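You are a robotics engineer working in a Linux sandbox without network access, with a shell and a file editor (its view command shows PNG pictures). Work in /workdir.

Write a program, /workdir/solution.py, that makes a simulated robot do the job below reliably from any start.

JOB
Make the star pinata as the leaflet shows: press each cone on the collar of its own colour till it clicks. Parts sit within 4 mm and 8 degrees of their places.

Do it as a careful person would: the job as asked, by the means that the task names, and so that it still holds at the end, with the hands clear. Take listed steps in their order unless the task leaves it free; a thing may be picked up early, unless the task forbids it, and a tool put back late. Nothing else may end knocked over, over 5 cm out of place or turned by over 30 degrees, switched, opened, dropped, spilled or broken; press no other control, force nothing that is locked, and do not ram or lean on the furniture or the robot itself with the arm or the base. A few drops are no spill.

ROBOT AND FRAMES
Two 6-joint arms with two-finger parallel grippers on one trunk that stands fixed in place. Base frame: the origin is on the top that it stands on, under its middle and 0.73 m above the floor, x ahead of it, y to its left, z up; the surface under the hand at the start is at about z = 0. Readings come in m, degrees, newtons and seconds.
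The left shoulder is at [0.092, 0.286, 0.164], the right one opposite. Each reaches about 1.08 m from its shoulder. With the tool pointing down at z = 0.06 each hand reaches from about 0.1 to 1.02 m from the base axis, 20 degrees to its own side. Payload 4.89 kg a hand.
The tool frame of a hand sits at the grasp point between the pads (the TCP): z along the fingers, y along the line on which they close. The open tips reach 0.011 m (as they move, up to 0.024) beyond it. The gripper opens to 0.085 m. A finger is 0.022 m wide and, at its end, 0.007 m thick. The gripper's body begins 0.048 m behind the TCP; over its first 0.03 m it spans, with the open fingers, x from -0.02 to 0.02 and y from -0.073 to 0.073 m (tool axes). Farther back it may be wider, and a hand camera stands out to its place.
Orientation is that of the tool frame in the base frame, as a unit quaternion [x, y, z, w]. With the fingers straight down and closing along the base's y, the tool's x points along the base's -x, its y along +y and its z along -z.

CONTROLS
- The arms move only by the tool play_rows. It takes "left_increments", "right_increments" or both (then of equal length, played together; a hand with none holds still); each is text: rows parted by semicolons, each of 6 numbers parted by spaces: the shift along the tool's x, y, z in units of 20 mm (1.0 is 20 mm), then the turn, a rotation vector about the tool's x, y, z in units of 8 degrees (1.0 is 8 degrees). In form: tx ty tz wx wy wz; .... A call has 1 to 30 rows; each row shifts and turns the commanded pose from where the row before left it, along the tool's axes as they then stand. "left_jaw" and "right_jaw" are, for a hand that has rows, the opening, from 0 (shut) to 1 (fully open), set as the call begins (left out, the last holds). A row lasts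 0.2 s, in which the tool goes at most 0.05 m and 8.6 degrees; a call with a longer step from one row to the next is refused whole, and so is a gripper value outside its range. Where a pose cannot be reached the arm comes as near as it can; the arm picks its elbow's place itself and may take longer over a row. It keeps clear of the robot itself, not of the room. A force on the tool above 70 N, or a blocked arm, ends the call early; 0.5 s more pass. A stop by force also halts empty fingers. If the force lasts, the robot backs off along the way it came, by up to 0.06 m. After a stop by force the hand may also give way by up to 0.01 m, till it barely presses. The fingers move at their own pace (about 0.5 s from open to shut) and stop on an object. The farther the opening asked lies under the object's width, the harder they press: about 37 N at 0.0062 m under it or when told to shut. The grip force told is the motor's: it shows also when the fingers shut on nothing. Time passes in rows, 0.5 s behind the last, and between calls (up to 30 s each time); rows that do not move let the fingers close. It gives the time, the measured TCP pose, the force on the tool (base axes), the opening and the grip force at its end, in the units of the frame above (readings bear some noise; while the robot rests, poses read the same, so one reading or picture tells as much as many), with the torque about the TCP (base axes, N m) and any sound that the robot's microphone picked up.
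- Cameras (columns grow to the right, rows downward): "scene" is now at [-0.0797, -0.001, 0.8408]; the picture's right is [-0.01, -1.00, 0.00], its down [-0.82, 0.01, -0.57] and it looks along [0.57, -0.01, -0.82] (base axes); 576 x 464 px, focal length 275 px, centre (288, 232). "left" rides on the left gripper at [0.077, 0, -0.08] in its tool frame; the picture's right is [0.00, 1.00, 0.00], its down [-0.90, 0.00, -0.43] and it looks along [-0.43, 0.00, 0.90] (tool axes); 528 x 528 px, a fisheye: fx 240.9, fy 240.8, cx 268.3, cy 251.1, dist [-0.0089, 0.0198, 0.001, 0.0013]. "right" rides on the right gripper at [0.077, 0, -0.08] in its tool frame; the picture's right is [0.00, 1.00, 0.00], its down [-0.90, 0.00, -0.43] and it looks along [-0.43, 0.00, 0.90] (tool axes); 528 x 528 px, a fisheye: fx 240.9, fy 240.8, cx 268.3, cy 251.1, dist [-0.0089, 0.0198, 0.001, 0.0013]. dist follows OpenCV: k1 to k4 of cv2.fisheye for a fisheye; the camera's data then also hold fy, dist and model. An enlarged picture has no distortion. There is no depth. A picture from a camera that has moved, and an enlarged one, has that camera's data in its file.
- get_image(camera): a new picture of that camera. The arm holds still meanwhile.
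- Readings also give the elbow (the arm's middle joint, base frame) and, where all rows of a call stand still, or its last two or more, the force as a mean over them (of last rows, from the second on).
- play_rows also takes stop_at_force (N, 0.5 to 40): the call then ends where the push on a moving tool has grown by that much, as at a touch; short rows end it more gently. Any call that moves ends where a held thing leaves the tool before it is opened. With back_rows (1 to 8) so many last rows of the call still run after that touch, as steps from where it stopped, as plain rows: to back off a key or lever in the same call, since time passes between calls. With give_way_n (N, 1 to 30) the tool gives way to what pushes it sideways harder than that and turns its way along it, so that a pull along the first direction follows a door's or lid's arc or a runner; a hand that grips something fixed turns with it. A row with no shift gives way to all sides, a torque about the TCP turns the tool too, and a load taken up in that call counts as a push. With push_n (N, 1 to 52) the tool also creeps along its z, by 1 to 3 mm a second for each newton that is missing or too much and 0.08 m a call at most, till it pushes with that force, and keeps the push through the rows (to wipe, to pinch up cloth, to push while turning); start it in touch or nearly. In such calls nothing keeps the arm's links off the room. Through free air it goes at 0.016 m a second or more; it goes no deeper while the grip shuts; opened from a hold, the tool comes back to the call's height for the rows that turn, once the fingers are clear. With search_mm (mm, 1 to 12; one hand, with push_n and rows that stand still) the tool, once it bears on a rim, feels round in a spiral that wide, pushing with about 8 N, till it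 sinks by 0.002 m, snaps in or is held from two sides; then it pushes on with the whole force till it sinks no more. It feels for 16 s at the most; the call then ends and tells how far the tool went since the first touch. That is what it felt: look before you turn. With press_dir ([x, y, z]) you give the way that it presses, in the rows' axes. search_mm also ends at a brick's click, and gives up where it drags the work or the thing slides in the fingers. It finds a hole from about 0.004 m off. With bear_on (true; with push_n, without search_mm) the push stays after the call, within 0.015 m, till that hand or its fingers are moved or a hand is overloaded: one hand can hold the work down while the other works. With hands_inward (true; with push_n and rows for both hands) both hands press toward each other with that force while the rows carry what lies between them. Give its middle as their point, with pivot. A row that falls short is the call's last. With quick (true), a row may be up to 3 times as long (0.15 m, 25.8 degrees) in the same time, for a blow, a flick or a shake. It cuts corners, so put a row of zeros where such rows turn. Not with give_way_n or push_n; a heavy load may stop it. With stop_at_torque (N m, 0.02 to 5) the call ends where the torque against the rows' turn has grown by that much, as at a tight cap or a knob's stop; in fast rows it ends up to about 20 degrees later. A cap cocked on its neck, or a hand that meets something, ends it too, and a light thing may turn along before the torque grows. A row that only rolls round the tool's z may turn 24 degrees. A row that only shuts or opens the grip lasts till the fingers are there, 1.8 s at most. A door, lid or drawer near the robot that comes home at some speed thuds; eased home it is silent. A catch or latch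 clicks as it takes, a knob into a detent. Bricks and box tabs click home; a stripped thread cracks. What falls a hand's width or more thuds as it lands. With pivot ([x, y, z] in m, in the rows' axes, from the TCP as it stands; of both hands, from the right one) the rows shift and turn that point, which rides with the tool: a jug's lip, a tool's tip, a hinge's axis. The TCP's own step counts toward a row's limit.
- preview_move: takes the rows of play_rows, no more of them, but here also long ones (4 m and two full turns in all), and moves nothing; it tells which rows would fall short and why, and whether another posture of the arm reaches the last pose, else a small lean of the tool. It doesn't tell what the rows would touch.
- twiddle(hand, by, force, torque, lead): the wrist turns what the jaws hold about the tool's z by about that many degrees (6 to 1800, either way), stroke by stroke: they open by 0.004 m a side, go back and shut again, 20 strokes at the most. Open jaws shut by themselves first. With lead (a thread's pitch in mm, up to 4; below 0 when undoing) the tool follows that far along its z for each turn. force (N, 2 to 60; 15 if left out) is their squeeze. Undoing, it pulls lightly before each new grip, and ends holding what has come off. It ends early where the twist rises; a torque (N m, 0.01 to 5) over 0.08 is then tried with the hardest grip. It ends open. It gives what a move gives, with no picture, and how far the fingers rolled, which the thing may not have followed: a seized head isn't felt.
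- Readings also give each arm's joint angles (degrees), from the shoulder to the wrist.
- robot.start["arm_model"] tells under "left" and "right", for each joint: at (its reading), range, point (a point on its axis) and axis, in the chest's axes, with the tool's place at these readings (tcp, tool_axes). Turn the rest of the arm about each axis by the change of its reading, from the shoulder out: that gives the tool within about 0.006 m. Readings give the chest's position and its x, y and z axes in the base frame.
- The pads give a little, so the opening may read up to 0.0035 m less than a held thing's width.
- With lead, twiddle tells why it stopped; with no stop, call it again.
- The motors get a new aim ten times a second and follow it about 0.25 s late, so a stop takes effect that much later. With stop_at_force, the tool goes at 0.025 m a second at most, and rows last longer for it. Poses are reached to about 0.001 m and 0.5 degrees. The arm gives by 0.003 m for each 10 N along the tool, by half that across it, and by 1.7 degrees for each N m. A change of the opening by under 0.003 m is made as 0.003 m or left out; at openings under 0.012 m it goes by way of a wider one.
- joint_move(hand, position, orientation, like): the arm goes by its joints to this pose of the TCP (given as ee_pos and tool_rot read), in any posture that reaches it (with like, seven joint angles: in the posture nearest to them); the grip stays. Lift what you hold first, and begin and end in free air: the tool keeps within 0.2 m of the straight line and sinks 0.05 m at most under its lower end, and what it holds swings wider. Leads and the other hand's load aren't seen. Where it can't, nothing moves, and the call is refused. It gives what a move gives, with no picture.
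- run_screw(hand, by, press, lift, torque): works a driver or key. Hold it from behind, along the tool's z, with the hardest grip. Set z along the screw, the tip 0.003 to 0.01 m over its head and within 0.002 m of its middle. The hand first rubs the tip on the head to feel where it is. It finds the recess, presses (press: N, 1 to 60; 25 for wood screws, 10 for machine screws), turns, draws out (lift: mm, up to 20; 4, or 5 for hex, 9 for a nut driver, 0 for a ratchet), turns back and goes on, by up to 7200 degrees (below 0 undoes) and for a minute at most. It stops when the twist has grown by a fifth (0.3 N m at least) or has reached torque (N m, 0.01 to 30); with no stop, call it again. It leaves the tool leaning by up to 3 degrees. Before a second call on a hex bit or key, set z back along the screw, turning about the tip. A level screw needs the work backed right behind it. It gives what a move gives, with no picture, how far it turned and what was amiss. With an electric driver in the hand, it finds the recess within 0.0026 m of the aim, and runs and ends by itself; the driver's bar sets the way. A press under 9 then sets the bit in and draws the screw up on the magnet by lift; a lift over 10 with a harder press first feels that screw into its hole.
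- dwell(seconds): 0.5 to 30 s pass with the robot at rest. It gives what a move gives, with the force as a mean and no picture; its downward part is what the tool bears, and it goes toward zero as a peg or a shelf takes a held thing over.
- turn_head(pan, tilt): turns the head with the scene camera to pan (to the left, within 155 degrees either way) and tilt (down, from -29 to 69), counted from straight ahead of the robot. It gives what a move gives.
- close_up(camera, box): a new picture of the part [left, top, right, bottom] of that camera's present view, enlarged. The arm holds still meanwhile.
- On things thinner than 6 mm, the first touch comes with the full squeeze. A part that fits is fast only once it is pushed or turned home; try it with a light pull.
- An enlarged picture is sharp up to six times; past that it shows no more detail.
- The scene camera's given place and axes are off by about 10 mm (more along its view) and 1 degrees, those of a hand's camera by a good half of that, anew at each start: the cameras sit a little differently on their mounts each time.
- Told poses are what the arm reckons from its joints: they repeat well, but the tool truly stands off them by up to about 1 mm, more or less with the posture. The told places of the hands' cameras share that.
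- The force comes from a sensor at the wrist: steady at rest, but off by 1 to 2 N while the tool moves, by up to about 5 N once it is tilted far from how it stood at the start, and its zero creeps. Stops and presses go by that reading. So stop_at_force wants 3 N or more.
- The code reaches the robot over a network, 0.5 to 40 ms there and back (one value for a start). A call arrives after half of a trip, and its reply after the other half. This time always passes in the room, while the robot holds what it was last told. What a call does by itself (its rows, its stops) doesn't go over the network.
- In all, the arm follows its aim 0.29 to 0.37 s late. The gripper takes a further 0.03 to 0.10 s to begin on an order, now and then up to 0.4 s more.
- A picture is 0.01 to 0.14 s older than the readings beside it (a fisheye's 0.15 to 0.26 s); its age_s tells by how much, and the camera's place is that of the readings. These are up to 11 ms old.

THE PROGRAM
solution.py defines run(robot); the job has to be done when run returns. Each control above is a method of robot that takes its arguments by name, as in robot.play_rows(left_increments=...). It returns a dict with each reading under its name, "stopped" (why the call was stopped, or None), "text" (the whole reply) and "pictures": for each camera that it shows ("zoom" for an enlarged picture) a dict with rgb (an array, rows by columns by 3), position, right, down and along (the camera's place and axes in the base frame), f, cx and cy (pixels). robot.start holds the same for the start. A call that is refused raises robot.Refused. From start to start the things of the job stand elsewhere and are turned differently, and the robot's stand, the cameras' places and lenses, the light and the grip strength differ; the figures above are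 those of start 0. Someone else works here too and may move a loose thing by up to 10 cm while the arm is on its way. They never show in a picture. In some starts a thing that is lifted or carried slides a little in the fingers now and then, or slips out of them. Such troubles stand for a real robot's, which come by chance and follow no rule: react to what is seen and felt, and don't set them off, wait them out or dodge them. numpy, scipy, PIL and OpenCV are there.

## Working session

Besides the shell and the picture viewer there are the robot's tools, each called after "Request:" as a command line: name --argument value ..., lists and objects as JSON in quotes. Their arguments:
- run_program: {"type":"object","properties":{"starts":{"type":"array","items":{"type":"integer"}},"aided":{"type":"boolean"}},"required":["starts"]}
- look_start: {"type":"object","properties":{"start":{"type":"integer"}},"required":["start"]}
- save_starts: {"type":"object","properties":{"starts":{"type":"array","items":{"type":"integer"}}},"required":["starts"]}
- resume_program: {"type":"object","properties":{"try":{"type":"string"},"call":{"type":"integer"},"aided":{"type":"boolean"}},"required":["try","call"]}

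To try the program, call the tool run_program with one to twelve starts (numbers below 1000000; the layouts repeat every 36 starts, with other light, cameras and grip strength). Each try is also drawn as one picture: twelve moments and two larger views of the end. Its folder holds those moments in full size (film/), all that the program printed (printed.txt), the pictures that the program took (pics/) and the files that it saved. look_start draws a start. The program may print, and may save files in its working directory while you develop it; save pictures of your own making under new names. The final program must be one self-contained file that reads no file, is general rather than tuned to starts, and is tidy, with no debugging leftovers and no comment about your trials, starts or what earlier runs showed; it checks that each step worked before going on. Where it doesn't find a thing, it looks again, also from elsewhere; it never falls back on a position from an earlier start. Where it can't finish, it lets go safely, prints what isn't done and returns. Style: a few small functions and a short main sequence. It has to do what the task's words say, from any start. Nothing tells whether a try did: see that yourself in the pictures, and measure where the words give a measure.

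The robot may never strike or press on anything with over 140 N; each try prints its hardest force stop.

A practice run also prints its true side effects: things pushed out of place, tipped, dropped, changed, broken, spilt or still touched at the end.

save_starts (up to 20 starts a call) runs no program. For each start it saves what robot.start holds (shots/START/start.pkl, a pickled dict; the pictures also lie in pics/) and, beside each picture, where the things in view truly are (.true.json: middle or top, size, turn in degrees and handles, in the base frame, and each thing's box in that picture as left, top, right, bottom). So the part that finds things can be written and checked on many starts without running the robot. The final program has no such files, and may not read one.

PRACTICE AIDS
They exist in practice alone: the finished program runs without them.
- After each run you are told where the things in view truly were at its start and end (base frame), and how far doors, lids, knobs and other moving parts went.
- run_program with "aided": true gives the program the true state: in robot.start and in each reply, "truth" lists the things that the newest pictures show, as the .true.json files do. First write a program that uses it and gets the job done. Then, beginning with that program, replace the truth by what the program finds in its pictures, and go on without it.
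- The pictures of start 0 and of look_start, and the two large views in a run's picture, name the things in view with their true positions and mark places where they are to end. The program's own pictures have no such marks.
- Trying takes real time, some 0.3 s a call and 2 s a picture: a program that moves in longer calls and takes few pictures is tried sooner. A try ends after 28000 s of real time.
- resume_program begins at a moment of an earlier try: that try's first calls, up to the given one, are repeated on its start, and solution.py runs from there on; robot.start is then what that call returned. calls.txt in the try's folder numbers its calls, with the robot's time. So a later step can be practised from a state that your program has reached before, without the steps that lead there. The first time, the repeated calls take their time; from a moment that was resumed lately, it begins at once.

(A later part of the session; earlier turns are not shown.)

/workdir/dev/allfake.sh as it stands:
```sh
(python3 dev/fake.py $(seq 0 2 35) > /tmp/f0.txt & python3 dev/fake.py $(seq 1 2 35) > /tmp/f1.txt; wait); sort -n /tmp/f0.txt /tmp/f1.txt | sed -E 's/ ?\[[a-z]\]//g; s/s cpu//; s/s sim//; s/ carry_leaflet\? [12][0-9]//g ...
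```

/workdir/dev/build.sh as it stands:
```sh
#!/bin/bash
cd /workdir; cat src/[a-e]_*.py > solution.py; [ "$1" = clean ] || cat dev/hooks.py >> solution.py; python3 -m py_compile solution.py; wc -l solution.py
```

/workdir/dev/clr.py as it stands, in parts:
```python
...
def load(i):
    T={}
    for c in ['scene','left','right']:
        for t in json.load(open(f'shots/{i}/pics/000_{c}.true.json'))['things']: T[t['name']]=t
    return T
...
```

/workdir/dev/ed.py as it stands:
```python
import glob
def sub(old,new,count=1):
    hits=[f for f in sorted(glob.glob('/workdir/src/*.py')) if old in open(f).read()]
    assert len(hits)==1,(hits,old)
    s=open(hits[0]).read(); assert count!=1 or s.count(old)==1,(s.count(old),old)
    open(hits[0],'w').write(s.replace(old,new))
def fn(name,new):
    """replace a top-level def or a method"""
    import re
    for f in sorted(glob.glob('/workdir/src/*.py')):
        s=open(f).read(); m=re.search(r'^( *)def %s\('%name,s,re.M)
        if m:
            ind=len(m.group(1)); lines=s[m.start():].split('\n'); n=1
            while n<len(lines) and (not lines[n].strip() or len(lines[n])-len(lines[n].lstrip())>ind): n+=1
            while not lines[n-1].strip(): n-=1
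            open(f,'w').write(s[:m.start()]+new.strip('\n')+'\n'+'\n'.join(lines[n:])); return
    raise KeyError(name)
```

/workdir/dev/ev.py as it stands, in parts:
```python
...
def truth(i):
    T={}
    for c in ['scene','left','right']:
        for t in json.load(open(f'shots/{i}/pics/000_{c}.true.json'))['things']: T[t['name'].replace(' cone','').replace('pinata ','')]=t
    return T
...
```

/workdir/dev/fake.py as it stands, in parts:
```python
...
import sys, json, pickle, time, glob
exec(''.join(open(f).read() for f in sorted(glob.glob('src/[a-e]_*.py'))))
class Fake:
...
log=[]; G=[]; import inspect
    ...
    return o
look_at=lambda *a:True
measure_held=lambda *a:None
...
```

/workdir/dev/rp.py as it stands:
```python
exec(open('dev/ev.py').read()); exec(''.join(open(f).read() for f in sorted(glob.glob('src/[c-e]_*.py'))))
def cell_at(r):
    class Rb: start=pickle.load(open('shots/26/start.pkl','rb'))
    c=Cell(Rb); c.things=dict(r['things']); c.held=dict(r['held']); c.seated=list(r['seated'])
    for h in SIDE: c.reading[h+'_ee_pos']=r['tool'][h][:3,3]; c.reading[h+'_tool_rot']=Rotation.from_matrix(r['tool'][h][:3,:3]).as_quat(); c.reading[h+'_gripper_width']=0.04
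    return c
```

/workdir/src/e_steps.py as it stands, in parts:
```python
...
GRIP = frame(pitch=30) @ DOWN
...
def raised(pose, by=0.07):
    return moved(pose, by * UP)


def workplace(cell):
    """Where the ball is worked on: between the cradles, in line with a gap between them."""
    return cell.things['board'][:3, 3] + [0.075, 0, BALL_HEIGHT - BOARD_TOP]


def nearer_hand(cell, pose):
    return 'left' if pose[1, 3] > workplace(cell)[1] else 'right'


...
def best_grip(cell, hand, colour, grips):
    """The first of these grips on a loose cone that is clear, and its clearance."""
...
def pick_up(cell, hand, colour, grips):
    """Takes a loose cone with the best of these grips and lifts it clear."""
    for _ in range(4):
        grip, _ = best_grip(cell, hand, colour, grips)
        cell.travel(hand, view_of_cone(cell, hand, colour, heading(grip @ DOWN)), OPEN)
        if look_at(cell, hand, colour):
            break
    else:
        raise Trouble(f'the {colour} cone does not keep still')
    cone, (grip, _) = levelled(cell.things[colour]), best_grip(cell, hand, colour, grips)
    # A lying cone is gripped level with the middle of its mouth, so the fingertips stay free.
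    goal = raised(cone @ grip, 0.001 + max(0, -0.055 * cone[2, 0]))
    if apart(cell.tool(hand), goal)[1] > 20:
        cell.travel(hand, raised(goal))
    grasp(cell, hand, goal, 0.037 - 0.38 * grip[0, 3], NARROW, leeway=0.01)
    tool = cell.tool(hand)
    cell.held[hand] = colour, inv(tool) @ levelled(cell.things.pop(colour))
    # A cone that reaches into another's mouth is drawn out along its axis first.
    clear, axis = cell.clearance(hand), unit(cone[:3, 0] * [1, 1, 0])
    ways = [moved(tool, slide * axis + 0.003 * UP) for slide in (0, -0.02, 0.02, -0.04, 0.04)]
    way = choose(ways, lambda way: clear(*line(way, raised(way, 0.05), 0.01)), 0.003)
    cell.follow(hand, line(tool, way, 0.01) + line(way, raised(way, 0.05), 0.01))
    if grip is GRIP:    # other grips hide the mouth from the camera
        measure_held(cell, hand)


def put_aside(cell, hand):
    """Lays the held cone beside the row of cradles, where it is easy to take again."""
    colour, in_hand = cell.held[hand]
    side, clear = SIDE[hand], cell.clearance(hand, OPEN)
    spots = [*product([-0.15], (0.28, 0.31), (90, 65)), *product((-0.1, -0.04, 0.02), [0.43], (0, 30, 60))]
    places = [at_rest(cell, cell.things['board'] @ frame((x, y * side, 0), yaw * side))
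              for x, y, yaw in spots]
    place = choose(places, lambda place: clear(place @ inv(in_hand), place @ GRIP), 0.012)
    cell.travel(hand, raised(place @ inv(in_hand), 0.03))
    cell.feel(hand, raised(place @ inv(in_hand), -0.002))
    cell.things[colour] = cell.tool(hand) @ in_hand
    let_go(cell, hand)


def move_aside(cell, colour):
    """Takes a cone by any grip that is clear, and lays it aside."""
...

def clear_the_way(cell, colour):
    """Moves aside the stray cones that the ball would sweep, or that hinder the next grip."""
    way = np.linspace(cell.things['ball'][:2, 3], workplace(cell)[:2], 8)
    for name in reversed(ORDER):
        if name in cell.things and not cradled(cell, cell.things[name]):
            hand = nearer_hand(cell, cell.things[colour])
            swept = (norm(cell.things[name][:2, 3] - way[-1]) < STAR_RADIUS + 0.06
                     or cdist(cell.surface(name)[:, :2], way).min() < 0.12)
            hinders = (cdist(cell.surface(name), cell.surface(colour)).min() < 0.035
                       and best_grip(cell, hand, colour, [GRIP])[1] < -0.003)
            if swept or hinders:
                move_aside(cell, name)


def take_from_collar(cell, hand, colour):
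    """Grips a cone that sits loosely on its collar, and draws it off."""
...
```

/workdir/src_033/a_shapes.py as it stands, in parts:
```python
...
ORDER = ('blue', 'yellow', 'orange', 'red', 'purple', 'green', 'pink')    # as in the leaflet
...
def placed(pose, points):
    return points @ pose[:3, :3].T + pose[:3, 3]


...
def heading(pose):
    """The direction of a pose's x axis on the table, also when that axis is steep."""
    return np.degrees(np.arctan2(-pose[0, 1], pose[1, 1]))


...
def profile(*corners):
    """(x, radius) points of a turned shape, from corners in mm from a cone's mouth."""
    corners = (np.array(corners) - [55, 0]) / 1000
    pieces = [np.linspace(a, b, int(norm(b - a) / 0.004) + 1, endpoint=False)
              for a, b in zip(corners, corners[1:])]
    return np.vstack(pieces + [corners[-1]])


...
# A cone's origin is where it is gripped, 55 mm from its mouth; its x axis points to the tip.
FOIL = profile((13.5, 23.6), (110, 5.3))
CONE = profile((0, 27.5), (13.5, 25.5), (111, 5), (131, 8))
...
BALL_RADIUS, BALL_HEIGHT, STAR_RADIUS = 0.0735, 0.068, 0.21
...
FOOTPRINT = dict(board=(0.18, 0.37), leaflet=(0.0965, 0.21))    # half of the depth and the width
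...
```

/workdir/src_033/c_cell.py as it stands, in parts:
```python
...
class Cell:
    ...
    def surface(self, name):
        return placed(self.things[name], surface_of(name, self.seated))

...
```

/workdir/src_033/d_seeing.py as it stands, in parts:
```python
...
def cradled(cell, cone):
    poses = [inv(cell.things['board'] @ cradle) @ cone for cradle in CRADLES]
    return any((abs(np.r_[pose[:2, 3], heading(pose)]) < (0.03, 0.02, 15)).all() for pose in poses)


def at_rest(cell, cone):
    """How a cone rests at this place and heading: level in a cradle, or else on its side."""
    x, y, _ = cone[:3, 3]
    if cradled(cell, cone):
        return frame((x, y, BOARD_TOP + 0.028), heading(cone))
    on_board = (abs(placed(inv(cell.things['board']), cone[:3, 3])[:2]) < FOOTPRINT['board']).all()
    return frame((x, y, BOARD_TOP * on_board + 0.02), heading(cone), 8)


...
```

Request:
run_program --starts '[1031,23]' --aided true

```text
start 1031: the program ran to its end; ended at 206 s after 181 calls; force stops 0; side effects: none; picture: runs/034_start1031/film.png
truly, at the start (base frame, m): pinata ball middle [0.604, 0.063, 0.068], turned 78.0 degrees; red cone middle [0.565, -0.241, 0.037], turned 90.0 degrees; yellow cone middle [0.655, 0.345, 0.037], turned 90.0 degrees; blue cone middle [0.475, 0.345, 0.037], turned 90.0 degrees; orange cone middle [0.565, 0.345, 0.037], turned 90.0 degrees; green cone middle [0.655, -0.241, 0.037], turned 90.0 degrees; purple cone middle [0.475, -0.241, 0.037], turned 90.0 degrees; pink cone middle [0.343, 0.343, 0.022], turned -103.0 degrees; pinata board middle [0.535, 0.052, 0.019], turned 90.0 degrees
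truly, at the end (base frame, m): pinata ball middle [0.61, 0.053, 0.068], turned -29.0 degrees; red cone middle [0.564, -0.241, 0.036], turned 180.0 degrees; yellow cone middle [0.654, 0.345, 0.036], turned 0.0 degrees; blue cone middle [0.608, 0.197, 0.067], turned 0.0 degrees; orange cone middle [0.564, 0.345, 0.036], turned 0.0 degrees; green cone middle [0.654, -0.241, 0.036], turned 180.0 degrees; purple cone middle [0.474, -0.241, 0.036], turned 180.0 degrees; pink cone middle [0.199, 0.254, 0.018], turned 78.0 degrees; coconut bar middle [0.56, -0.641, 0.009], turned 5.0 degrees; milk fudge middle [0.42, -0.651, 0.009], turned -4.0 degrees; pinata board middle [0.535, 0.052, 0.019], turned 90.0 degrees; pink gift box right inner wall middle [0.53, -0.718, 0.001], turned to 0.0 degrees (shut 90.0, open 0.0)
truly, parts that move: pink gift box right inner wall turns from 90 (shut) to 0 (open) degrees: 0 at the start, 0 to 0 on the way, 0 at the end

start 23: the program ran to its end; ended at 190 s after 168 calls; force stops 0; side effects: none; picture: runs/034_start23/film.png
truly, at the start (base frame, m): pinata ball middle [0.604, 0.063, 0.068], turned 78.0 degrees; red cone middle [0.565, -0.241, 0.037], turned 90.0 degrees; yellow cone middle [0.655, 0.345, 0.037], turned 90.0 degrees; blue cone middle [0.475, 0.345, 0.037], turned 90.0 degrees; orange cone middle [0.565, 0.345, 0.037], turned 90.0 degrees; green cone middle [0.655, -0.241, 0.037], turned 90.0 degrees; purple cone middle [0.475, -0.241, 0.037], turned 90.0 degrees; pink cone middle [0.343, 0.343, 0.022], turned -103.0 degrees; pinata board middle [0.535, 0.052, 0.019], turned 90.0 degrees; pinata leaflet middle [0.197, -0.004, 0.133], turned 96.0 degrees
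truly, at the end (base frame, m): pinata ball middle [0.611, 0.052, 0.068], turned -26.0 degrees; red cone middle [0.566, -0.241, 0.036], turned 0.0 degrees; yellow cone middle [0.654, 0.345, 0.036], turned 0.0 degrees; blue cone middle [0.602, 0.196, 0.067], turned -176.0 degrees; orange cone middle [0.564, 0.345, 0.036], turned 0.0 degrees; green cone middle [0.654, -0.241, 0.036], turned 180.0 degrees; purple cone middle [0.474, -0.241, 0.036], turned 180.0 degrees; pink cone middle [0.198, 0.253, 0.018], turned 78.0 degrees; coconut bar middle [0.56, -0.641, 0.009], turned 5.0 degrees; milk fudge middle [0.42, -0.651, 0.009], turned -4.0 degrees; pinata board middle [0.535, 0.052, 0.019], turned 90.0 degrees; pink gift box right inner wall middle [0.53, -0.718, 0.001], turned to 0.0 degrees (shut 90.0, open 0.0)
truly, parts that move: pink gift box right inner wall turns from 90 (shut) to 0 (open) degrees: 0 at the start, 0 to 0 on the way, 0 at the end
```

```bash
cd /workdir && cp solution_033.py solution.py; for s in 1031 23; do echo == $s; grep -E '^ *[0-9]+ T ' runs/034_start$s/debug.txt | sed 's/pinata //g' | awk 'NR%3==0 || $1>84 && $1<116' | awk '$1<135' | cut -c1-150; done
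```

```text
== 1031
   23 T travel left pink cone(343.0,343.0,22.0) -103.0 boa(535.0,52.0,19.0) 90.0 bal(604.0,63.0,68.0) 78.0 F [0.3 0.6 0. ]
   34 T travel left pink cone(343.0,343.0,22.0) -103.0 boa(535.0,52.0,19.0) 90.0 bal(604.0,63.0,68.0) 78.0 F [ 0.3 -0.1  0.1]
   50 T travel right pink cone(343.0,343.0,22.0) -103.0 boa(535.0,52.0,19.0) 90.0 bal(604.0,63.0,68.0) 78.0 F [ 0.3 -0.7 -0.2]
   62 T travel right pink cone(343.0,343.0,22.0) -103.0 boa(535.0,52.0,19.0) 90.0 bal(604.0,63.0,68.0) 78.0 F [ 0.6 -1.2  0.3]
   68 T jaws right pink cone(343.0,343.0,22.0) -103.0 boa(535.0,52.0,19.0) 90.0 bal(604.0,63.0,68.0) 78.0 F [ 1.3 -1.   0.6]
   72 T move right pink cone(343.0,343.0,22.0) -103.0 boa(535.0,52.0,19.0) 90.0 bal(604.0,63.0,68.0) 78.0 F [ 0.9 -1.  -1.6]
   81 T travel right pink cone(343.0,343.0,22.0) -103.0 boa(535.0,52.0,19.0) 90.0 bal(604.0,63.0,68.0) 78.0 F [ 1.1 -0.6 -0.2]
   89 T travel right pink cone(343.0,343.0,22.0) -103.0 boa(535.0,52.0,19.0) 90.0 bal(604.0,63.0,68.0) 78.0 F [ 0.6 -0.8 -0.3]
   91 T move right pink cone(343.0,343.0,22.0) -103.0 boa(535.0,52.0,19.0) 90.0 bal(604.0,63.0,68.0) 78.0 F [ 1.2 -0.8 -0.7]
   94 T grasp right pink cone(343.0,343.0,22.0) -103.0 boa(535.0,52.0,19.0) 90.0 bal(604.0,63.0,68.0) 78.0 F [ 0.4 -1.6  0.4]
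   96 T jaws right pink cone(343.0,344.0,22.0) -116.0 boa(535.0,52.0,19.0) 90.0 bal(604.0,63.0,68.0) 78.0 F [ 1.7 -1.8  0.8]
   97 T jaws right pink cone(203.0,269.0,18.0) 81.0 boa(535.0,52.0,19.0) 90.0 bal(603.0,63.0,68.0) 78.0 F [ 1.1 -1.  -0.2]
   98 T jaws right pink cone(199.0,254.0,18.0) 78.0 boa(535.0,52.0,19.0) 90.0 bal(603.0,63.0,68.0) 78.0 F [ 0.5 -0.9 -0.6]
  100 T jaws right pink cone(199.0,254.0,18.0) 78.0 boa(535.0,52.0,19.0) 90.0 bal(603.0,63.0,68.0) 78.0 F [ 0.5 -1.2  0.2]
  105 T turn_ball right pink cone(199.0,254.0,18.0) 78.0 boa(535.0,52.0,19.0) 90.0 bal(608.0,53.0,68.0) -25.0 F [-0.8  0.1  0. ]
  106 T jaws right pink cone(199.0,254.0,18.0) 78.0 boa(535.0,52.0,19.0) 90.0 bal(608.0,53.0,68.0) -25.0 F [ 0.1 -1.2 -0.5]
  108 T shift right pink cone(199.0,254.0,18.0) 78.0 boa(535.0,52.0,19.0) 90.0 bal(608.0,53.0,68.0) -25.0 F [ 0.5 -0.4 -0.3]
  113 T travel right pink cone(199.0,254.0,18.0) 78.0 boa(535.0,52.0,19.0) 90.0 bal(608.0,53.0,68.0) -25.0 F [ 1.2 -1.3 -0.1]
  117 T travel right pink cone(199.0,254.0,18.0) 78.0 boa(535.0,52.0,19.0) 90.0 bal(608.0,53.0,68.0) -25.0 F [ 0.3 -0.5 -0.5]
  124 T jaws right pink cone(199.0,254.0,18.0) 78.0 boa(535.0,52.0,19.0) 90.0 bal(608.0,53.0,68.0) -25.0 F [-1.1 -2.3  0.3]
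  128 T jaws right pink cone(199.0,254.0,18.0) 78.0 boa(535.0,52.0,19.0) 90.0 bal(608.0,53.0,68.0) -25.0 F [-2.5 -0.9  0.3]
  134 T shift right pink cone(199.0,254.0,18.0) 78.0 boa(535.0,52.0,19.0) 90.0 bal(610.0,52.0,68.0) -30.0 F [ 0.8 -1.2 -0.4]
== 23
   23 T travel left pink cone(343.0,343.0,22.0) -103.0 boa(535.0,52.0,19.0) 90.0 bal(604.0,63.0,68.0) 78.0 F [-0.2  0.4 -0.1]
   34 T travel left pink cone(343.0,343.0,22.0) -103.0 boa(535.0,52.0,19.0) 90.0 bal(604.0,63.0,68.0) 78.0 F [ 0.4  0.1 -0.3]
   50 T travel right pink cone(343.0,343.0,22.0) -103.0 boa(535.0,52.0,19.0) 90.0 bal(604.0,63.0,68.0) 78.0 F [ 0.4  0.3 -0.2]
   61 T move right pink cone(343.0,343.0,22.0) -103.0 boa(535.0,52.0,19.0) 90.0 bal(604.0,63.0,68.0) 78.0 F [ 1.1 -0.8 -1.7]
   68 T move right pink cone(343.0,343.0,22.0) -103.0 boa(535.0,52.0,19.0) 90.0 bal(604.0,63.0,68.0) 78.0 F [ 1.2 -0.7 -4.6]
   73 T jaws right pink cone(343.0,343.0,22.0) -103.0 boa(535.0,52.0,19.0) 90.0 bal(604.0,63.0,68.0) 78.0 F [ 1.  -1.2 -2. ]
   88 T travel right pink cone(343.0,343.0,22.0) -103.0 boa(535.0,52.0,19.0) 90.0 bal(604.0,63.0,68.0) 78.0 F [ 0.7 -0.2 -0.1]
   90 T move right pink cone(343.0,343.0,22.0) -103.0 boa(535.0,52.0,19.0) 90.0 bal(604.0,63.0,68.0) 78.0 F [0.4 0.  0.2]
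   92 T grasp right pink cone(343.0,343.0,22.0) -103.0 boa(535.0,52.0,19.0) 90.0 bal(604.0,63.0,68.0) 78.0 F [0.7 0.  0.6]
   94 T jaws right pink cone(343.0,343.0,22.0) -107.0 boa(535.0,52.0,19.0) 90.0 bal(605.0,63.0,68.0) 78.0 F [-0.7  0.6  1. ]
   96 T jaws right pink cone(205.0,273.0,18.0) 87.0 boa(535.0,52.0,19.0) 90.0 bal(605.0,63.0,68.0) 78.0 F [ 0.1 -0.3  1.5]
   97 T jaws right pink cone(198.0,253.0,18.0) 78.0 boa(535.0,52.0,19.0) 90.0 bal(605.0,63.0,68.0) 78.0 F [ 0.8 -0.1  1.4]
   99 T jaws right pink cone(198.0,253.0,18.0) 78.0 boa(535.0,52.0,19.0) 90.0 bal(605.0,63.0,68.0) 78.0 F [-0.2  0.3  1.4]
  103 T turn_ball right pink cone(198.0,253.0,18.0) 78.0 boa(535.0,52.0,19.0) 90.0 bal(610.0,52.0,68.0) -27.0 F [ 1.2  0.4 -0.6]
  105 T jaws right pink cone(198.0,253.0,18.0) 78.0 boa(535.0,52.0,19.0) 90.0 bal(610.0,52.0,68.0) -27.0 F [ 0.5  0.  -0.4]
  107 T shift right pink cone(198.0,253.0,18.0) 78.0 boa(535.0,52.0,19.0) 90.0 bal(610.0,52.0,68.0) -27.0 F [ 0.1  0.  -0.9]
  111 T travel right pink cone(198.0,253.0,18.0) 78.0 boa(535.0,52.0,19.0) 90.0 bal(610.0,52.0,68.0) -27.0 F [ 1.2 -0.7 -0.2]
  113 T move right pink cone(198.0,253.0,18.0) 78.0 boa(535.0,52.0,19.0) 90.0 bal(610.0,52.0,68.0) -27.0 F [ 1.5 -0.2 -0.4]
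  116 T grasp right pink cone(198.0,253.0,18.0) 78.0 boa(535.0,52.0,19.0) 90.0 bal(610.0,52.0,68.0) -27.0 F [ 1.4 -0.4 -0.2]
  120 T jaws right pink cone(198.0,253.0,18.0) 78.0 boa(535.0,52.0,19.0) 90.0 bal(610.0,52.0,68.0) -26.0 F [ 1.6 -0.2 -0.1]
  125 T jaws right pink cone(198.0,253.0,18.0) 78.0 boa(535.0,52.0,19.0) 90.0 bal(610.0,52.0,68.0) -26.0 F [ 0.2 -1.1  0.1]
  133 T grasp left pink cone(198.0,253.0,18.0) 78.0 boa(535.0,52.0,19.0) 90.0 bal(610.0,52.0,68.0) -26.0 F [-0.3  0.3  0.7]
```

```bash
cd /workdir && cat > /tmp/v.py <<'E'
exec(open('dev/rp.py').read())
Ls=pickle.load(open('dev/layouts.pkl','rb'))
out=[]
for i in range(36):
    T=Ls[i]; c=inv(T['board'])@T['pink']; m=placed(c,np.array([-0.055,0,0]))[:2]; t=placed(c,np.array([0.076,0,0]))[:2]
    d=lambda p:min(np.array(FOOTPRINT['board'])-abs(p))*1000
    ws=T['board'][:2,3]+[0.075,0]
    out.append((d(m),'%2d mouth %4.0f tip %4.0f z %.0f at %s head %4.0f swept %d'%(i,d(m),d(t),truth(i+108 if 0 else i)['pink']['centre'][2]*1000,np.round(c[:2,3]*1000),heading(c),norm(T['pink'][:2,3]-ws)<0.27)))
for _,l in sorted(out)[:24]: print(l)
E
python3 /tmp/v.py
```

```text
 4 mouth  -71 tip   53 z 22 at [-199.  283.] head  -18 swept 0
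20 mouth  -58 tip   60 z 23 at [-188.  290.] head  -24 swept 0
21 mouth  -56 tip   28 z 22 at [-201.   75.] head  -50 swept 0
27 mouth  -50 tip   54 z 23 at [-186.  198.] head  -37 swept 0
 8 mouth  -38 tip   90 z 25 at [164. 156.] head  172 swept 1
29 mouth  -38 tip   58 z 24 at [-178.  259.] head  -42 swept 0
 0 mouth  -37 tip   65 z 25 at [-163.  319.] head  -11 swept 0
13 mouth  -32 tip   70 z 24 at [-169.  143.] head  -38 swept 0
19 mouth  -11 tip  -19 z 19 at [194. 150.] head  -86 swept 1
 3 mouth   -2 tip  128 z 27 at [-127.  149.] head    2 swept 1
23 mouth    3 tip  -27 z 22 at [-190.  301.] head -104 swept 0
34 mouth    6 tip   52 z 27 at [-155.  286.] head  -69 swept 0
10 mouth    9 tip  -35 z 22 at [-190.  -48.] head  110 swept 1
22 mouth   12 tip   13 z 27 at [-133.  309.] head -116 swept 0
32 mouth   16 tip  142 z 27 at [111. 122.] head -167 swept 1
11 mouth   25 tip  -51 z 23 at [-163.  347.] head   99 swept 0
26 mouth   33 tip  145 z 27 at [-100.   66.] head  -31 swept 1
31 mouth   36 tip  -44 z 22 at [-178.  104.] head  128 swept 0
 5 mouth   58 tip   68 z 28 at [118. 162.] head   94 swept 1
14 mouth   58 tip   24 z 27 at [-136.  164.] head -106 swept 1
 7 mouth   61 tip   71 z 26 at [115. 167.] head  -94 swept 1
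18 mouth   63 tip  -51 z 23 at [-165.  284.] head  151 swept 0
12 mouth   66 tip   56 z 27 at [-118.  138.] head  -94 swept 1
 1 mouth   66 tip  -36 z 23 at [157. 156.] head  -38 swept 1
```

```bash
cd /workdir && python3 - <<'E'
import sys; sys.path.insert(0,'/workdir/dev')
from ed import *
sub('''def at_rest(cell, cone):''','''def within_board(cell, point):
    """How far a point lies inside the board's edge; below 0 beside the board."""
    return (FOOTPRINT['board'] - abs(placed(inv(cell.things['board']), point)[:2])).min()


def at_rest(cell, cone):''')
sub('''    on_board = (abs(placed(inv(cell.things['board']), cone[:3, 3])[:2]) < FOOTPRINT['board']).all()
''','''    on_board = within_board(cell, cone[:3, 3]) > 0
''')
fn('clear_the_way','''
def clear_the_way(cell, colour):
    """Moves aside stray cones that could roll off the board, or are in the ball's or hand's way."""
    way = np.linspace(cell.things['ball'][:2, 3], workplace(cell)[:2], 8)
    for name in reversed(ORDER):
        if name in cell.things and not cradled(cell, cell.things[name]):
            cone, hand = cell.things[name], nearer_hand(cell, cell.things[colour])
            teeters = name != colour and -0.012 < within_board(cell, placed(cone, MOUTH)) < 0.018
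            swept = (norm(cone[:2, 3] - way[-1]) < STAR_RADIUS + 0.06
                     or cdist(cell.surface(name)[:, :2], way).min() < 0.12)
            hinders = (cdist(cell.surface(name), cell.surface(colour)).min() < 0.035
                       and best_grip(cell, hand, colour, [GRIP])[1] < -0.003)
            if teeters or swept or hinders:
                move_aside(cell, name)
''')
sub("""FOIL = profile((13.5""","""MOUTH = np.array([-0.055, 0, 0])
FOIL = profile((13.5""")
sub("""raised(cone @ grip, 0.001 + max(0, -0.055 * cone[2, 0]))""","""raised(cone @ grip, 0.001 + max(0, cone[2, :3] @ MOUTH))""")
sub("""    spots = [*product([-0.15], (0.28, 0.31), (90, 65)), *product((-0.1, -0.04, 0.02), [0.43], (0, 30, 60))]
""","""    spots = [*product([-0.148], (0.28, 0.31), [90]), *product((-0.1, -0.04, 0.02), [0.44], (0, 30, 60))]
""")
E
python3 - <<'E'
s=open('/workdir/dev/fake.py').read()
if 'ASIDE' not in s:
    s=s.replace("look_at=lambda","""_pa=put_aside
def put_aside(cell,hand):
    c=cell.held[hand][0]; _pa(cell,hand); p=inv(cell.things['board'])@cell.things[c]; log.append('ASIDE(%.0f,%.0f,%.0f)'%(*(p[:2,3]*1000),heading(p)))
look_at=lambda""")
    open('/workdir/dev/fake.py','w').write(s)
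E
sh dev/allfake.sh 2>&1 | tr '|' '\n' | sed -E 's/ end [0-9,]+//; s/^([0-9]+) [0-9]+ [0-9]+/\1/' | cut -c1-110
```

```text
0 L189>215 min 11 line_up
1 L227>220 ASIDE(-148,280,90) min 12 line_up
2 L221>220 ASIDE(-148,280,90) min 12 line_up
3 L170>215 ASIDE(-148,280,90) min 11 line_up
4 L218>220 min 13 line_up
5 L213>220 ASIDE(-148,280,90) min 13 line_up
6 L209>220 ASIDE(-148,280,90) min 12 line_up
7 L192>215 ASIDE(-148,280,90) min 10 rest
8 L205>220 pick_up:l 5/12 ASIDE(-148,280,90) min 12 pick_up
9 L204>215 ASIDE(-148,280,90) min 11 line_up
10 ASIDE(-148,-280,-90) min 0 line_up
11 L192>215 ASIDE(-148,280,90) min 11 line_up
12 place_for_leaflet? 6 L182>200 ASIDE(-100,440,0) min 5 line_up
13 place_for_leaflet? -0 pick_up? 1 ASIDE(-100,440,0) min -6 line_up
14 L180>215 ASIDE(-148,280,90) min 11 pick_up
15 L179>215 ASIDE(-148,280,90) min 11 line_up
16 place_for_leaflet? 6 L185>200 ASIDE(-100,440,0) min 5 line_up
17 L173>215 pick_up:l 6/6 ASIDE(-148,280,90) min 10 rest
18 L176>220 ASIDE(-148,280,90) min 12 line_up
19 L208>215 ASIDE(-148,280,90) min 11 line_up
20 min 11 pick_up
21 place_for_leaflet? -1 L185>180 min -1 line_up
22 ASIDE(-148,280,90) min 10 line_up
23 pick_up:l 3/42 ASIDE(-148,280,90) min 4 rest
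24 L207>220 ASIDE(-148,280,90) min 12 line_up
25 place_for_leaflet? 6 L181>200 ASIDE(-40,440,60) min 5 line_up
26 ASIDE(-148,280,90) min 7 pick_up
27 L196>220 carry_leaflet:l 5/16 rest:l 1/45 min 8 rest
28 place_for_leaflet? -3 ASIDE(-100,440,-0) min -6 put_aside
29 L216>220 min -9 rest
30 L187>220 ASIDE(-148,280,90) min 13 line_up
31 place_for_leaflet? 5 L209>200 ASIDE(-148,280,90) min 5 line_up
32 place_for_leaflet? 6 L192>200 ASIDE(-100,440,-0) min 5 line_up
33 ASIDE(-148,280,90) min 22 rest
34 L180>215 ASIDE(-148,280,90) min 11 line_up
35 ASIDE(-148,280,90) min 12 grasp
```

```bash
cd /workdir && sed "s#src/\[a-e\]#src_033/[a-e]#" dev/fake.py > /tmp/fake_old.py && (python3 /tmp/fake_old.py 11 12 13 16 18 > /tmp/a.txt & python3 /tmp/fake_old.py 25 28 32 22 35 > /tmp/b.txt; wait); cat /tmp/a.txt /tmp/b.txt | cut -c1-200; python3 dev/fake.py 23 28 | cut -c1-250; dev/build.sh
```

```text
11 7s cpu 504s sim L192>215 carry_leaflet? 21 [b] [y] [o] [r] [p] [g] [p] best_grip? -10 best_grip? -4 ASIDE(-150,280,90) carry_leaflet? 21 end 25,24 min 11 line_up
12 6s cpu 503s sim place_for_leaflet? 6 L182>200 carry_leaflet? 21 [b] ASIDE(-150,280,65) [y] [o] [r] [p] [g] [p] carry_leaflet? 21 end 26,29 min 5 line_up
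13 5s cpu 434s sim place_for_leaflet? -0 [b] [y] [o] [r] [p] [g] [p] best_grip? -13 best_grip? 8 pick_up? 1 ASIDE(-150,280,65) end 33,33 min -6 line_up
16 6s cpu 506s sim place_for_leaflet? 6 L185>200 carry_leaflet? 21 [b] best_grip? 5 ASIDE(-150,280,65) [y] [o] [r] [p] [g] [p] carry_leaflet? 21 end 20,25 min 5 line_up
18 6s cpu 505s sim L176>220 carry_leaflet? 21 [b] best_grip? 3 best_grip? 3 best_grip? 3 [y] [o] [r] [p] [g] [p] best_grip? -152 best_grip? -0 ASIDE(-150,280,90) carry_leaflet? 21 end 32,33 min 12 lin
25 6s cpu 498s sim place_for_leaflet? 6 L181>200 carry_leaflet? 21 [b] best_grip? 6 ASIDE(20,430,-0) [y] [o] [r] [p] [g] [p] carry_leaflet? 21 end 38,20 min 5 line_up
28 5s cpu 440s sim place_for_leaflet? -3 [b] [y] [o] [r] [p] [g] [p] best_grip? -41 best_grip? 3 ASIDE(-150,280,65) end 33,33 min -6 line_up
32 7s cpu 511s sim place_for_leaflet? 6 L192>200 carry_leaflet? 22 [b] ASIDE(-150,280,65) [y] [o] [r] [p] [g] [p] carry_leaflet? 22 end 125,25 min 5 line_up
22 5s cpu 427s sim [b] [y] [o] [r] [p] [g] [p] best_grip? -1 best_grip? -1 best_grip? -1 end 20,21 min 0 squeeze
35 5s cpu 444s sim [b] ASIDE(-150,280,90) [y] [o] [r] [p] [g] [p] end 21,37 min 12 grasp
23 5s cpu 441s sim [b] best_grip? -43 pick_up:l 3/42 ASIDE(-148,280,90) [y] [o] [r] [p] [g] [p] end 31,29 min 4 rest
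28 5s cpu 440s sim place_for_leaflet? -3 [b] [y] [o] [r] [p] [g] [p] best_grip? -41 best_grip? 3 ASIDE(-100,440,-0) end 33,33 min -6 put_aside
1211 solution.py
```

```bash
cd /workdir && cat dev/build.sh && sh dev/build.sh clean && wc solution.py && awk 'length>110' solution.py | wc -l && python3 -c "import ast;ast.parse(open('solution.py').read())" && grep -n -i "debug\|pickle\|open(" solution.py
```

```text
#!/bin/bash
cd /workdir; cat src/[a-e]_*.py > solution.py; [ "$1" = clean ] || cat dev/hooks.py >> solution.py; python3 -m py_compile solution.py; wc -l solution.py
1125 solution.py
 1125  6652 52053 solution.py
0
```

```bash
cd /workdir && cat src/d_seeing.py | head -400
```

```text
# ---------------------------------------------------------------- finding things

# Where each kind of thing may be: the middle, and the spans in x, y and yaw.
RANGE = dict(board=(frame((0.52, 0, BOARD_TOP)), (0.12, 0.2, 6)),
             leaflet=(frame((0.2, 0, 0)), (0.1, 0.24, 24)),
             ball=(frame((0.53, 0, BALL_HEIGHT)), (0.22, 0.34, 180)),
             cone=(frame((0.51, 0.02, 0.031)), (0.25, 0.6, 180)))
# How far a guess may be off, as fit takes it.
STANDING = (0.01, 0.01, 0.002, 0.5, 0.5, 8)
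LYING = (0.01, 0.01, 0.0005, 0, 2, 10)
GRIPPED = (0.008, 0.003, 0.006, 0, 10, 3)
ON_COLLAR = (0.008, 0.002, 0.0002, 0, 0.3, 6)
NUDGED = (0.004, 0.004, 0.001, 0.3, 0.3, 2)
UNKNOWN = (0.01, 0.01, 0.01, 3, 3, 8)
COLLAR_ENDS = np.array([placed(seat, np.array([-0.027, 0, 0])) for seat in SEAT.values()])
MOUTH_VIEW = grid([-0.1, 0.035], [-0.04, 0.04], [0])


def cradled(cell, cone):
    poses = [inv(cell.things['board'] @ cradle) @ cone for cradle in CRADLES]
    return any((abs(np.r_[pose[:2, 3], heading(pose)]) < (0.03, 0.02, 15)).all() for pose in poses)


def within_board(cell, point):
    """How far a point lies inside the board's edge; below 0 beside the board."""
    return (FOOTPRINT['board'] - abs(placed(inv(cell.things['board']), point)[:2])).min()


def at_rest(cell, cone):
    """How a cone rests at this place and heading: level in a cradle, or else on its side."""
    x, y, _ = cone[:3, 3]
    if cradled(cell, cone):
        return frame((x, y, BOARD_TOP + 0.028), heading(cone))
    on_board = within_board(cell, cone[:3, 3]) > 0
    return frame((x, y, BOARD_TOP * on_board + 0.02), heading(cone), 8)


def spot(cell, picture, name, near=None, spread=None):
    """The pose of a thing in a picture, or None. With near, only that close to where it was."""
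    def merit(fitted):
        pose, share = fitted
        return share + scores(picture, marks, np.array([[*pose[:3, 3], heading(pose)]]))[0]

    guess, spans = RANGE.get(name, RANGE['cone'])
    if near and name not in FOOTPRINT:
        guess, spans = cell.things[name], (near, near, 180)
        guess = at_rest(cell, guess) if name in ORDER else frame((*guess[:2, 3], BALL_HEIGHT))
    marks = marks_of(name, cell.seated)
    pose, score = search(picture, marks, guess, spans)
    if name in FOOTPRINT:
        return pose if score > 0.2 else None
    if score < 0.4:
        return None
    parts = parts_of(name, cell.seated)
    if name in ORDER:    # its colour leaves open which way a cone points, and where its frill is
        guesses = [at_rest(cell, pose @ frame((slide, 0, 0), yaw))
                   for slide, yaw in product((0, -0.018, 0.018), (0, 180))]
        pose = at_rest(cell, max((fit(picture, parts, guess, LYING) for guess in guesses), key=merit)[0])
    pose, share = fit(picture, parts, pose, spread or (LYING if name in ORDER else STANDING))
    return pose if share > (0.6 if name in ORDER and spans[0] > 0.05 else 0.4) else None


def hide_ball(cell, picture):
    """Blanks the ball and its collars, so that they are not taken for cones."""
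    picture.blank(placed(cell.things['ball'], 0.078 * unit(grid(*[(-1, -0.4, 0.4, 1)] * 3))))
    for seat in SEAT.values():
        picture.blank(placed(cell.things['ball'] @ seat, rings(profile((-8, 29), (30, 19))).reshape(-1, 3)))


def spot_all(cell, picture, names):
    """Notes where this picture shows the things. Returns the names that it does not show."""
    missing = []
    for name in names:
        if name in ORDER and 'ball' in cell.things:
            hide_ball(cell, picture)
        ranges = (0.024, 0.132) if name in cell.things and name not in FOOTPRINT else (None,)
        poses = (spot(cell, picture, name, near) for near in ranges)
        pose = next((pose for pose in poses if pose is not None), None)
        if pose is None:
            missing.append(name)
        else:
            cell.things[name] = pose
    return missing


def look_for(cell, names, area=None):
    """Seeks these things with each camera in turn. Returns the names that none of them shows."""
    for camera, points in (('scene', area), ('left', None), ('right', None), ('scene', None)):
        if names:
            names = spot_all(cell, cell.photo(camera, points), names)
    return names


def look_around(cell, names):
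    """Seeks these things from above the whole table, with one hand after the other."""
    for hand, side in SIDE.items():
        for x, y, _ in placed(cell.things['board'], grid([0.05, -0.13], [0.14 * side, 0.42 * side], [0])):
            views = [frame((x, y, z), yaw * side) @ DOWN for z, yaw in product((0.3, 0.35), (90, 135, 45))]
            clear = cell.clearance(hand)
            if names and max(map(clear, views)) > 0.015:
                cell.travel(hand, choose(views, clear, 0.03))
                names = spot_all(cell, cell.photo(hand), names)
        rest(cell, hand)


def survey(cell):
    """Finds the board, the ball and the loose cones."""
    names = ['board', 'ball'] + [colour for colour in ORDER if colour not in cell.seated]
    table = placed(cell.things['board'], grid([-0.24, 0.24], [-0.55, 0.55], [0]))
    lost = [name for name in look_for(cell, names, table) if name not in cell.things]
    if lost:
        look_around(cell, lost)
    if 'ball' not in cell.things:
        raise Trouble('the ball is nowhere to be seen')


def look_at(cell, hand, name):
    """Measures a thing from close by. Tells whether it is still where it was thought to be."""
    before = cell.things[name]
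    extent = placed(before, grid([-0.08, 0.095], [-0.06, 0.06], [0]))
    picture = cell.photo(hand, cell.surface(name) if name == 'ball' else extent)
    if name != 'ball':
        hide_ball(cell, picture)
    pose = spot(cell, picture, name, 0.036)
    if pose is not None:
        cell.things[name] = pose
    elif spot_all(cell, cell.photo(hand), [name]):
        del cell.things[name]
        raise Trouble(f'the {name} one is not in sight')
    return pose is not None and close_to(before, pose, 0.015, 12)


def view_of_ball(cell, hand, turn):
    """A clear pose that shows the hand's camera the ball, with the wrist turned this far."""
    ball = cell.things['ball'][:3, 3]
    bearing = np.degrees(np.arctan2(ball[1] - 0.42 * SIDE[hand], ball[0]))
    views = [frame(ball, bearing + swing, -tilt) @ frame(yaw=turn) @ DOWN @ frame((-0.02, 0, -distance))
             for tilt, swing, distance in product((0, 15, 30, 45), (0, -30, 30), (0.17, 0.21))]
    return choose(views, cell.clearance(hand), 0.04)


def view_of_cone(cell, hand, colour, turn):
    """A clear pose from which the hand's camera looks down on a cone."""
    cone = frame(cell.things[colour][:3, 3], heading(cell.things[colour]) + turn)
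    views = [moved(cone @ frame(pitch=lean) @ DOWN, height * UP)
             for height, lean in product((0.07, 0.11, 0.15), (30, 15, 0))]
    return choose(views, cell.clearance(hand, OPEN), 0.008)


def sight_ball(cell, camera):
    """The camera's told pose, and the collars' places in the camera's frame."""
    picture = cell.photo(camera, cell.things['ball'][:3, 3] + 0.14 * unit(grid(*[(-1, 0, 1)] * 3)))
    pose = spot(cell, picture, 'ball', 0.06, UNKNOWN)
    if pose is None:
        raise Trouble('the ball is not in sight')
    return camera, picture.pose, placed(inv(picture.pose) @ pose, COLLAR_ENDS)


def calibrate(cell):
    """Works out how each camera really sits, from several views of the ball."""
    cameras, sightings = list(cell.mounts), [sight_ball(cell, 'scene')]
    for hand in SIDE:
        for turn in (-80, 0, 80):
            cell.travel(hand, view_of_ball(cell, hand, turn * SIDE[hand]), 0.085)
            sightings.append(sight_ball(cell, hand))
        rest(cell, hand)

    def unpack(values):
        errors = values[3:].reshape(3, 2, 3) * [[0.008], [1]]
        ball = moved(cell.things['ball'], [*values[:2] / 100, BALL_HEIGHT - cell.things['ball'][2, 3]],
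                     values[2] * UP)
        return frame(ball[:3, 3], heading(ball)), {c: moved(np.eye(4), *e) for c, e in zip(cameras, errors)}

    def gaps(values):
        ball, errors = unpack(values)
        return np.ravel([placed(told @ errors[camera], seen) - placed(ball, COLLAR_ENDS)
                         for camera, told, seen in sightings])

    values = least_squares(lambda v: np.r_[gaps(v) / 0.002, v[3:]], np.zeros(21)).x
    if gaps(values).std() > 0.002:
        raise Trouble('the views of the ball disagree')
    cell.things['ball'], errors = unpack(values)
    cell.mounts = {camera: cell.mounts[camera] @ errors[camera] for camera in cameras}
```

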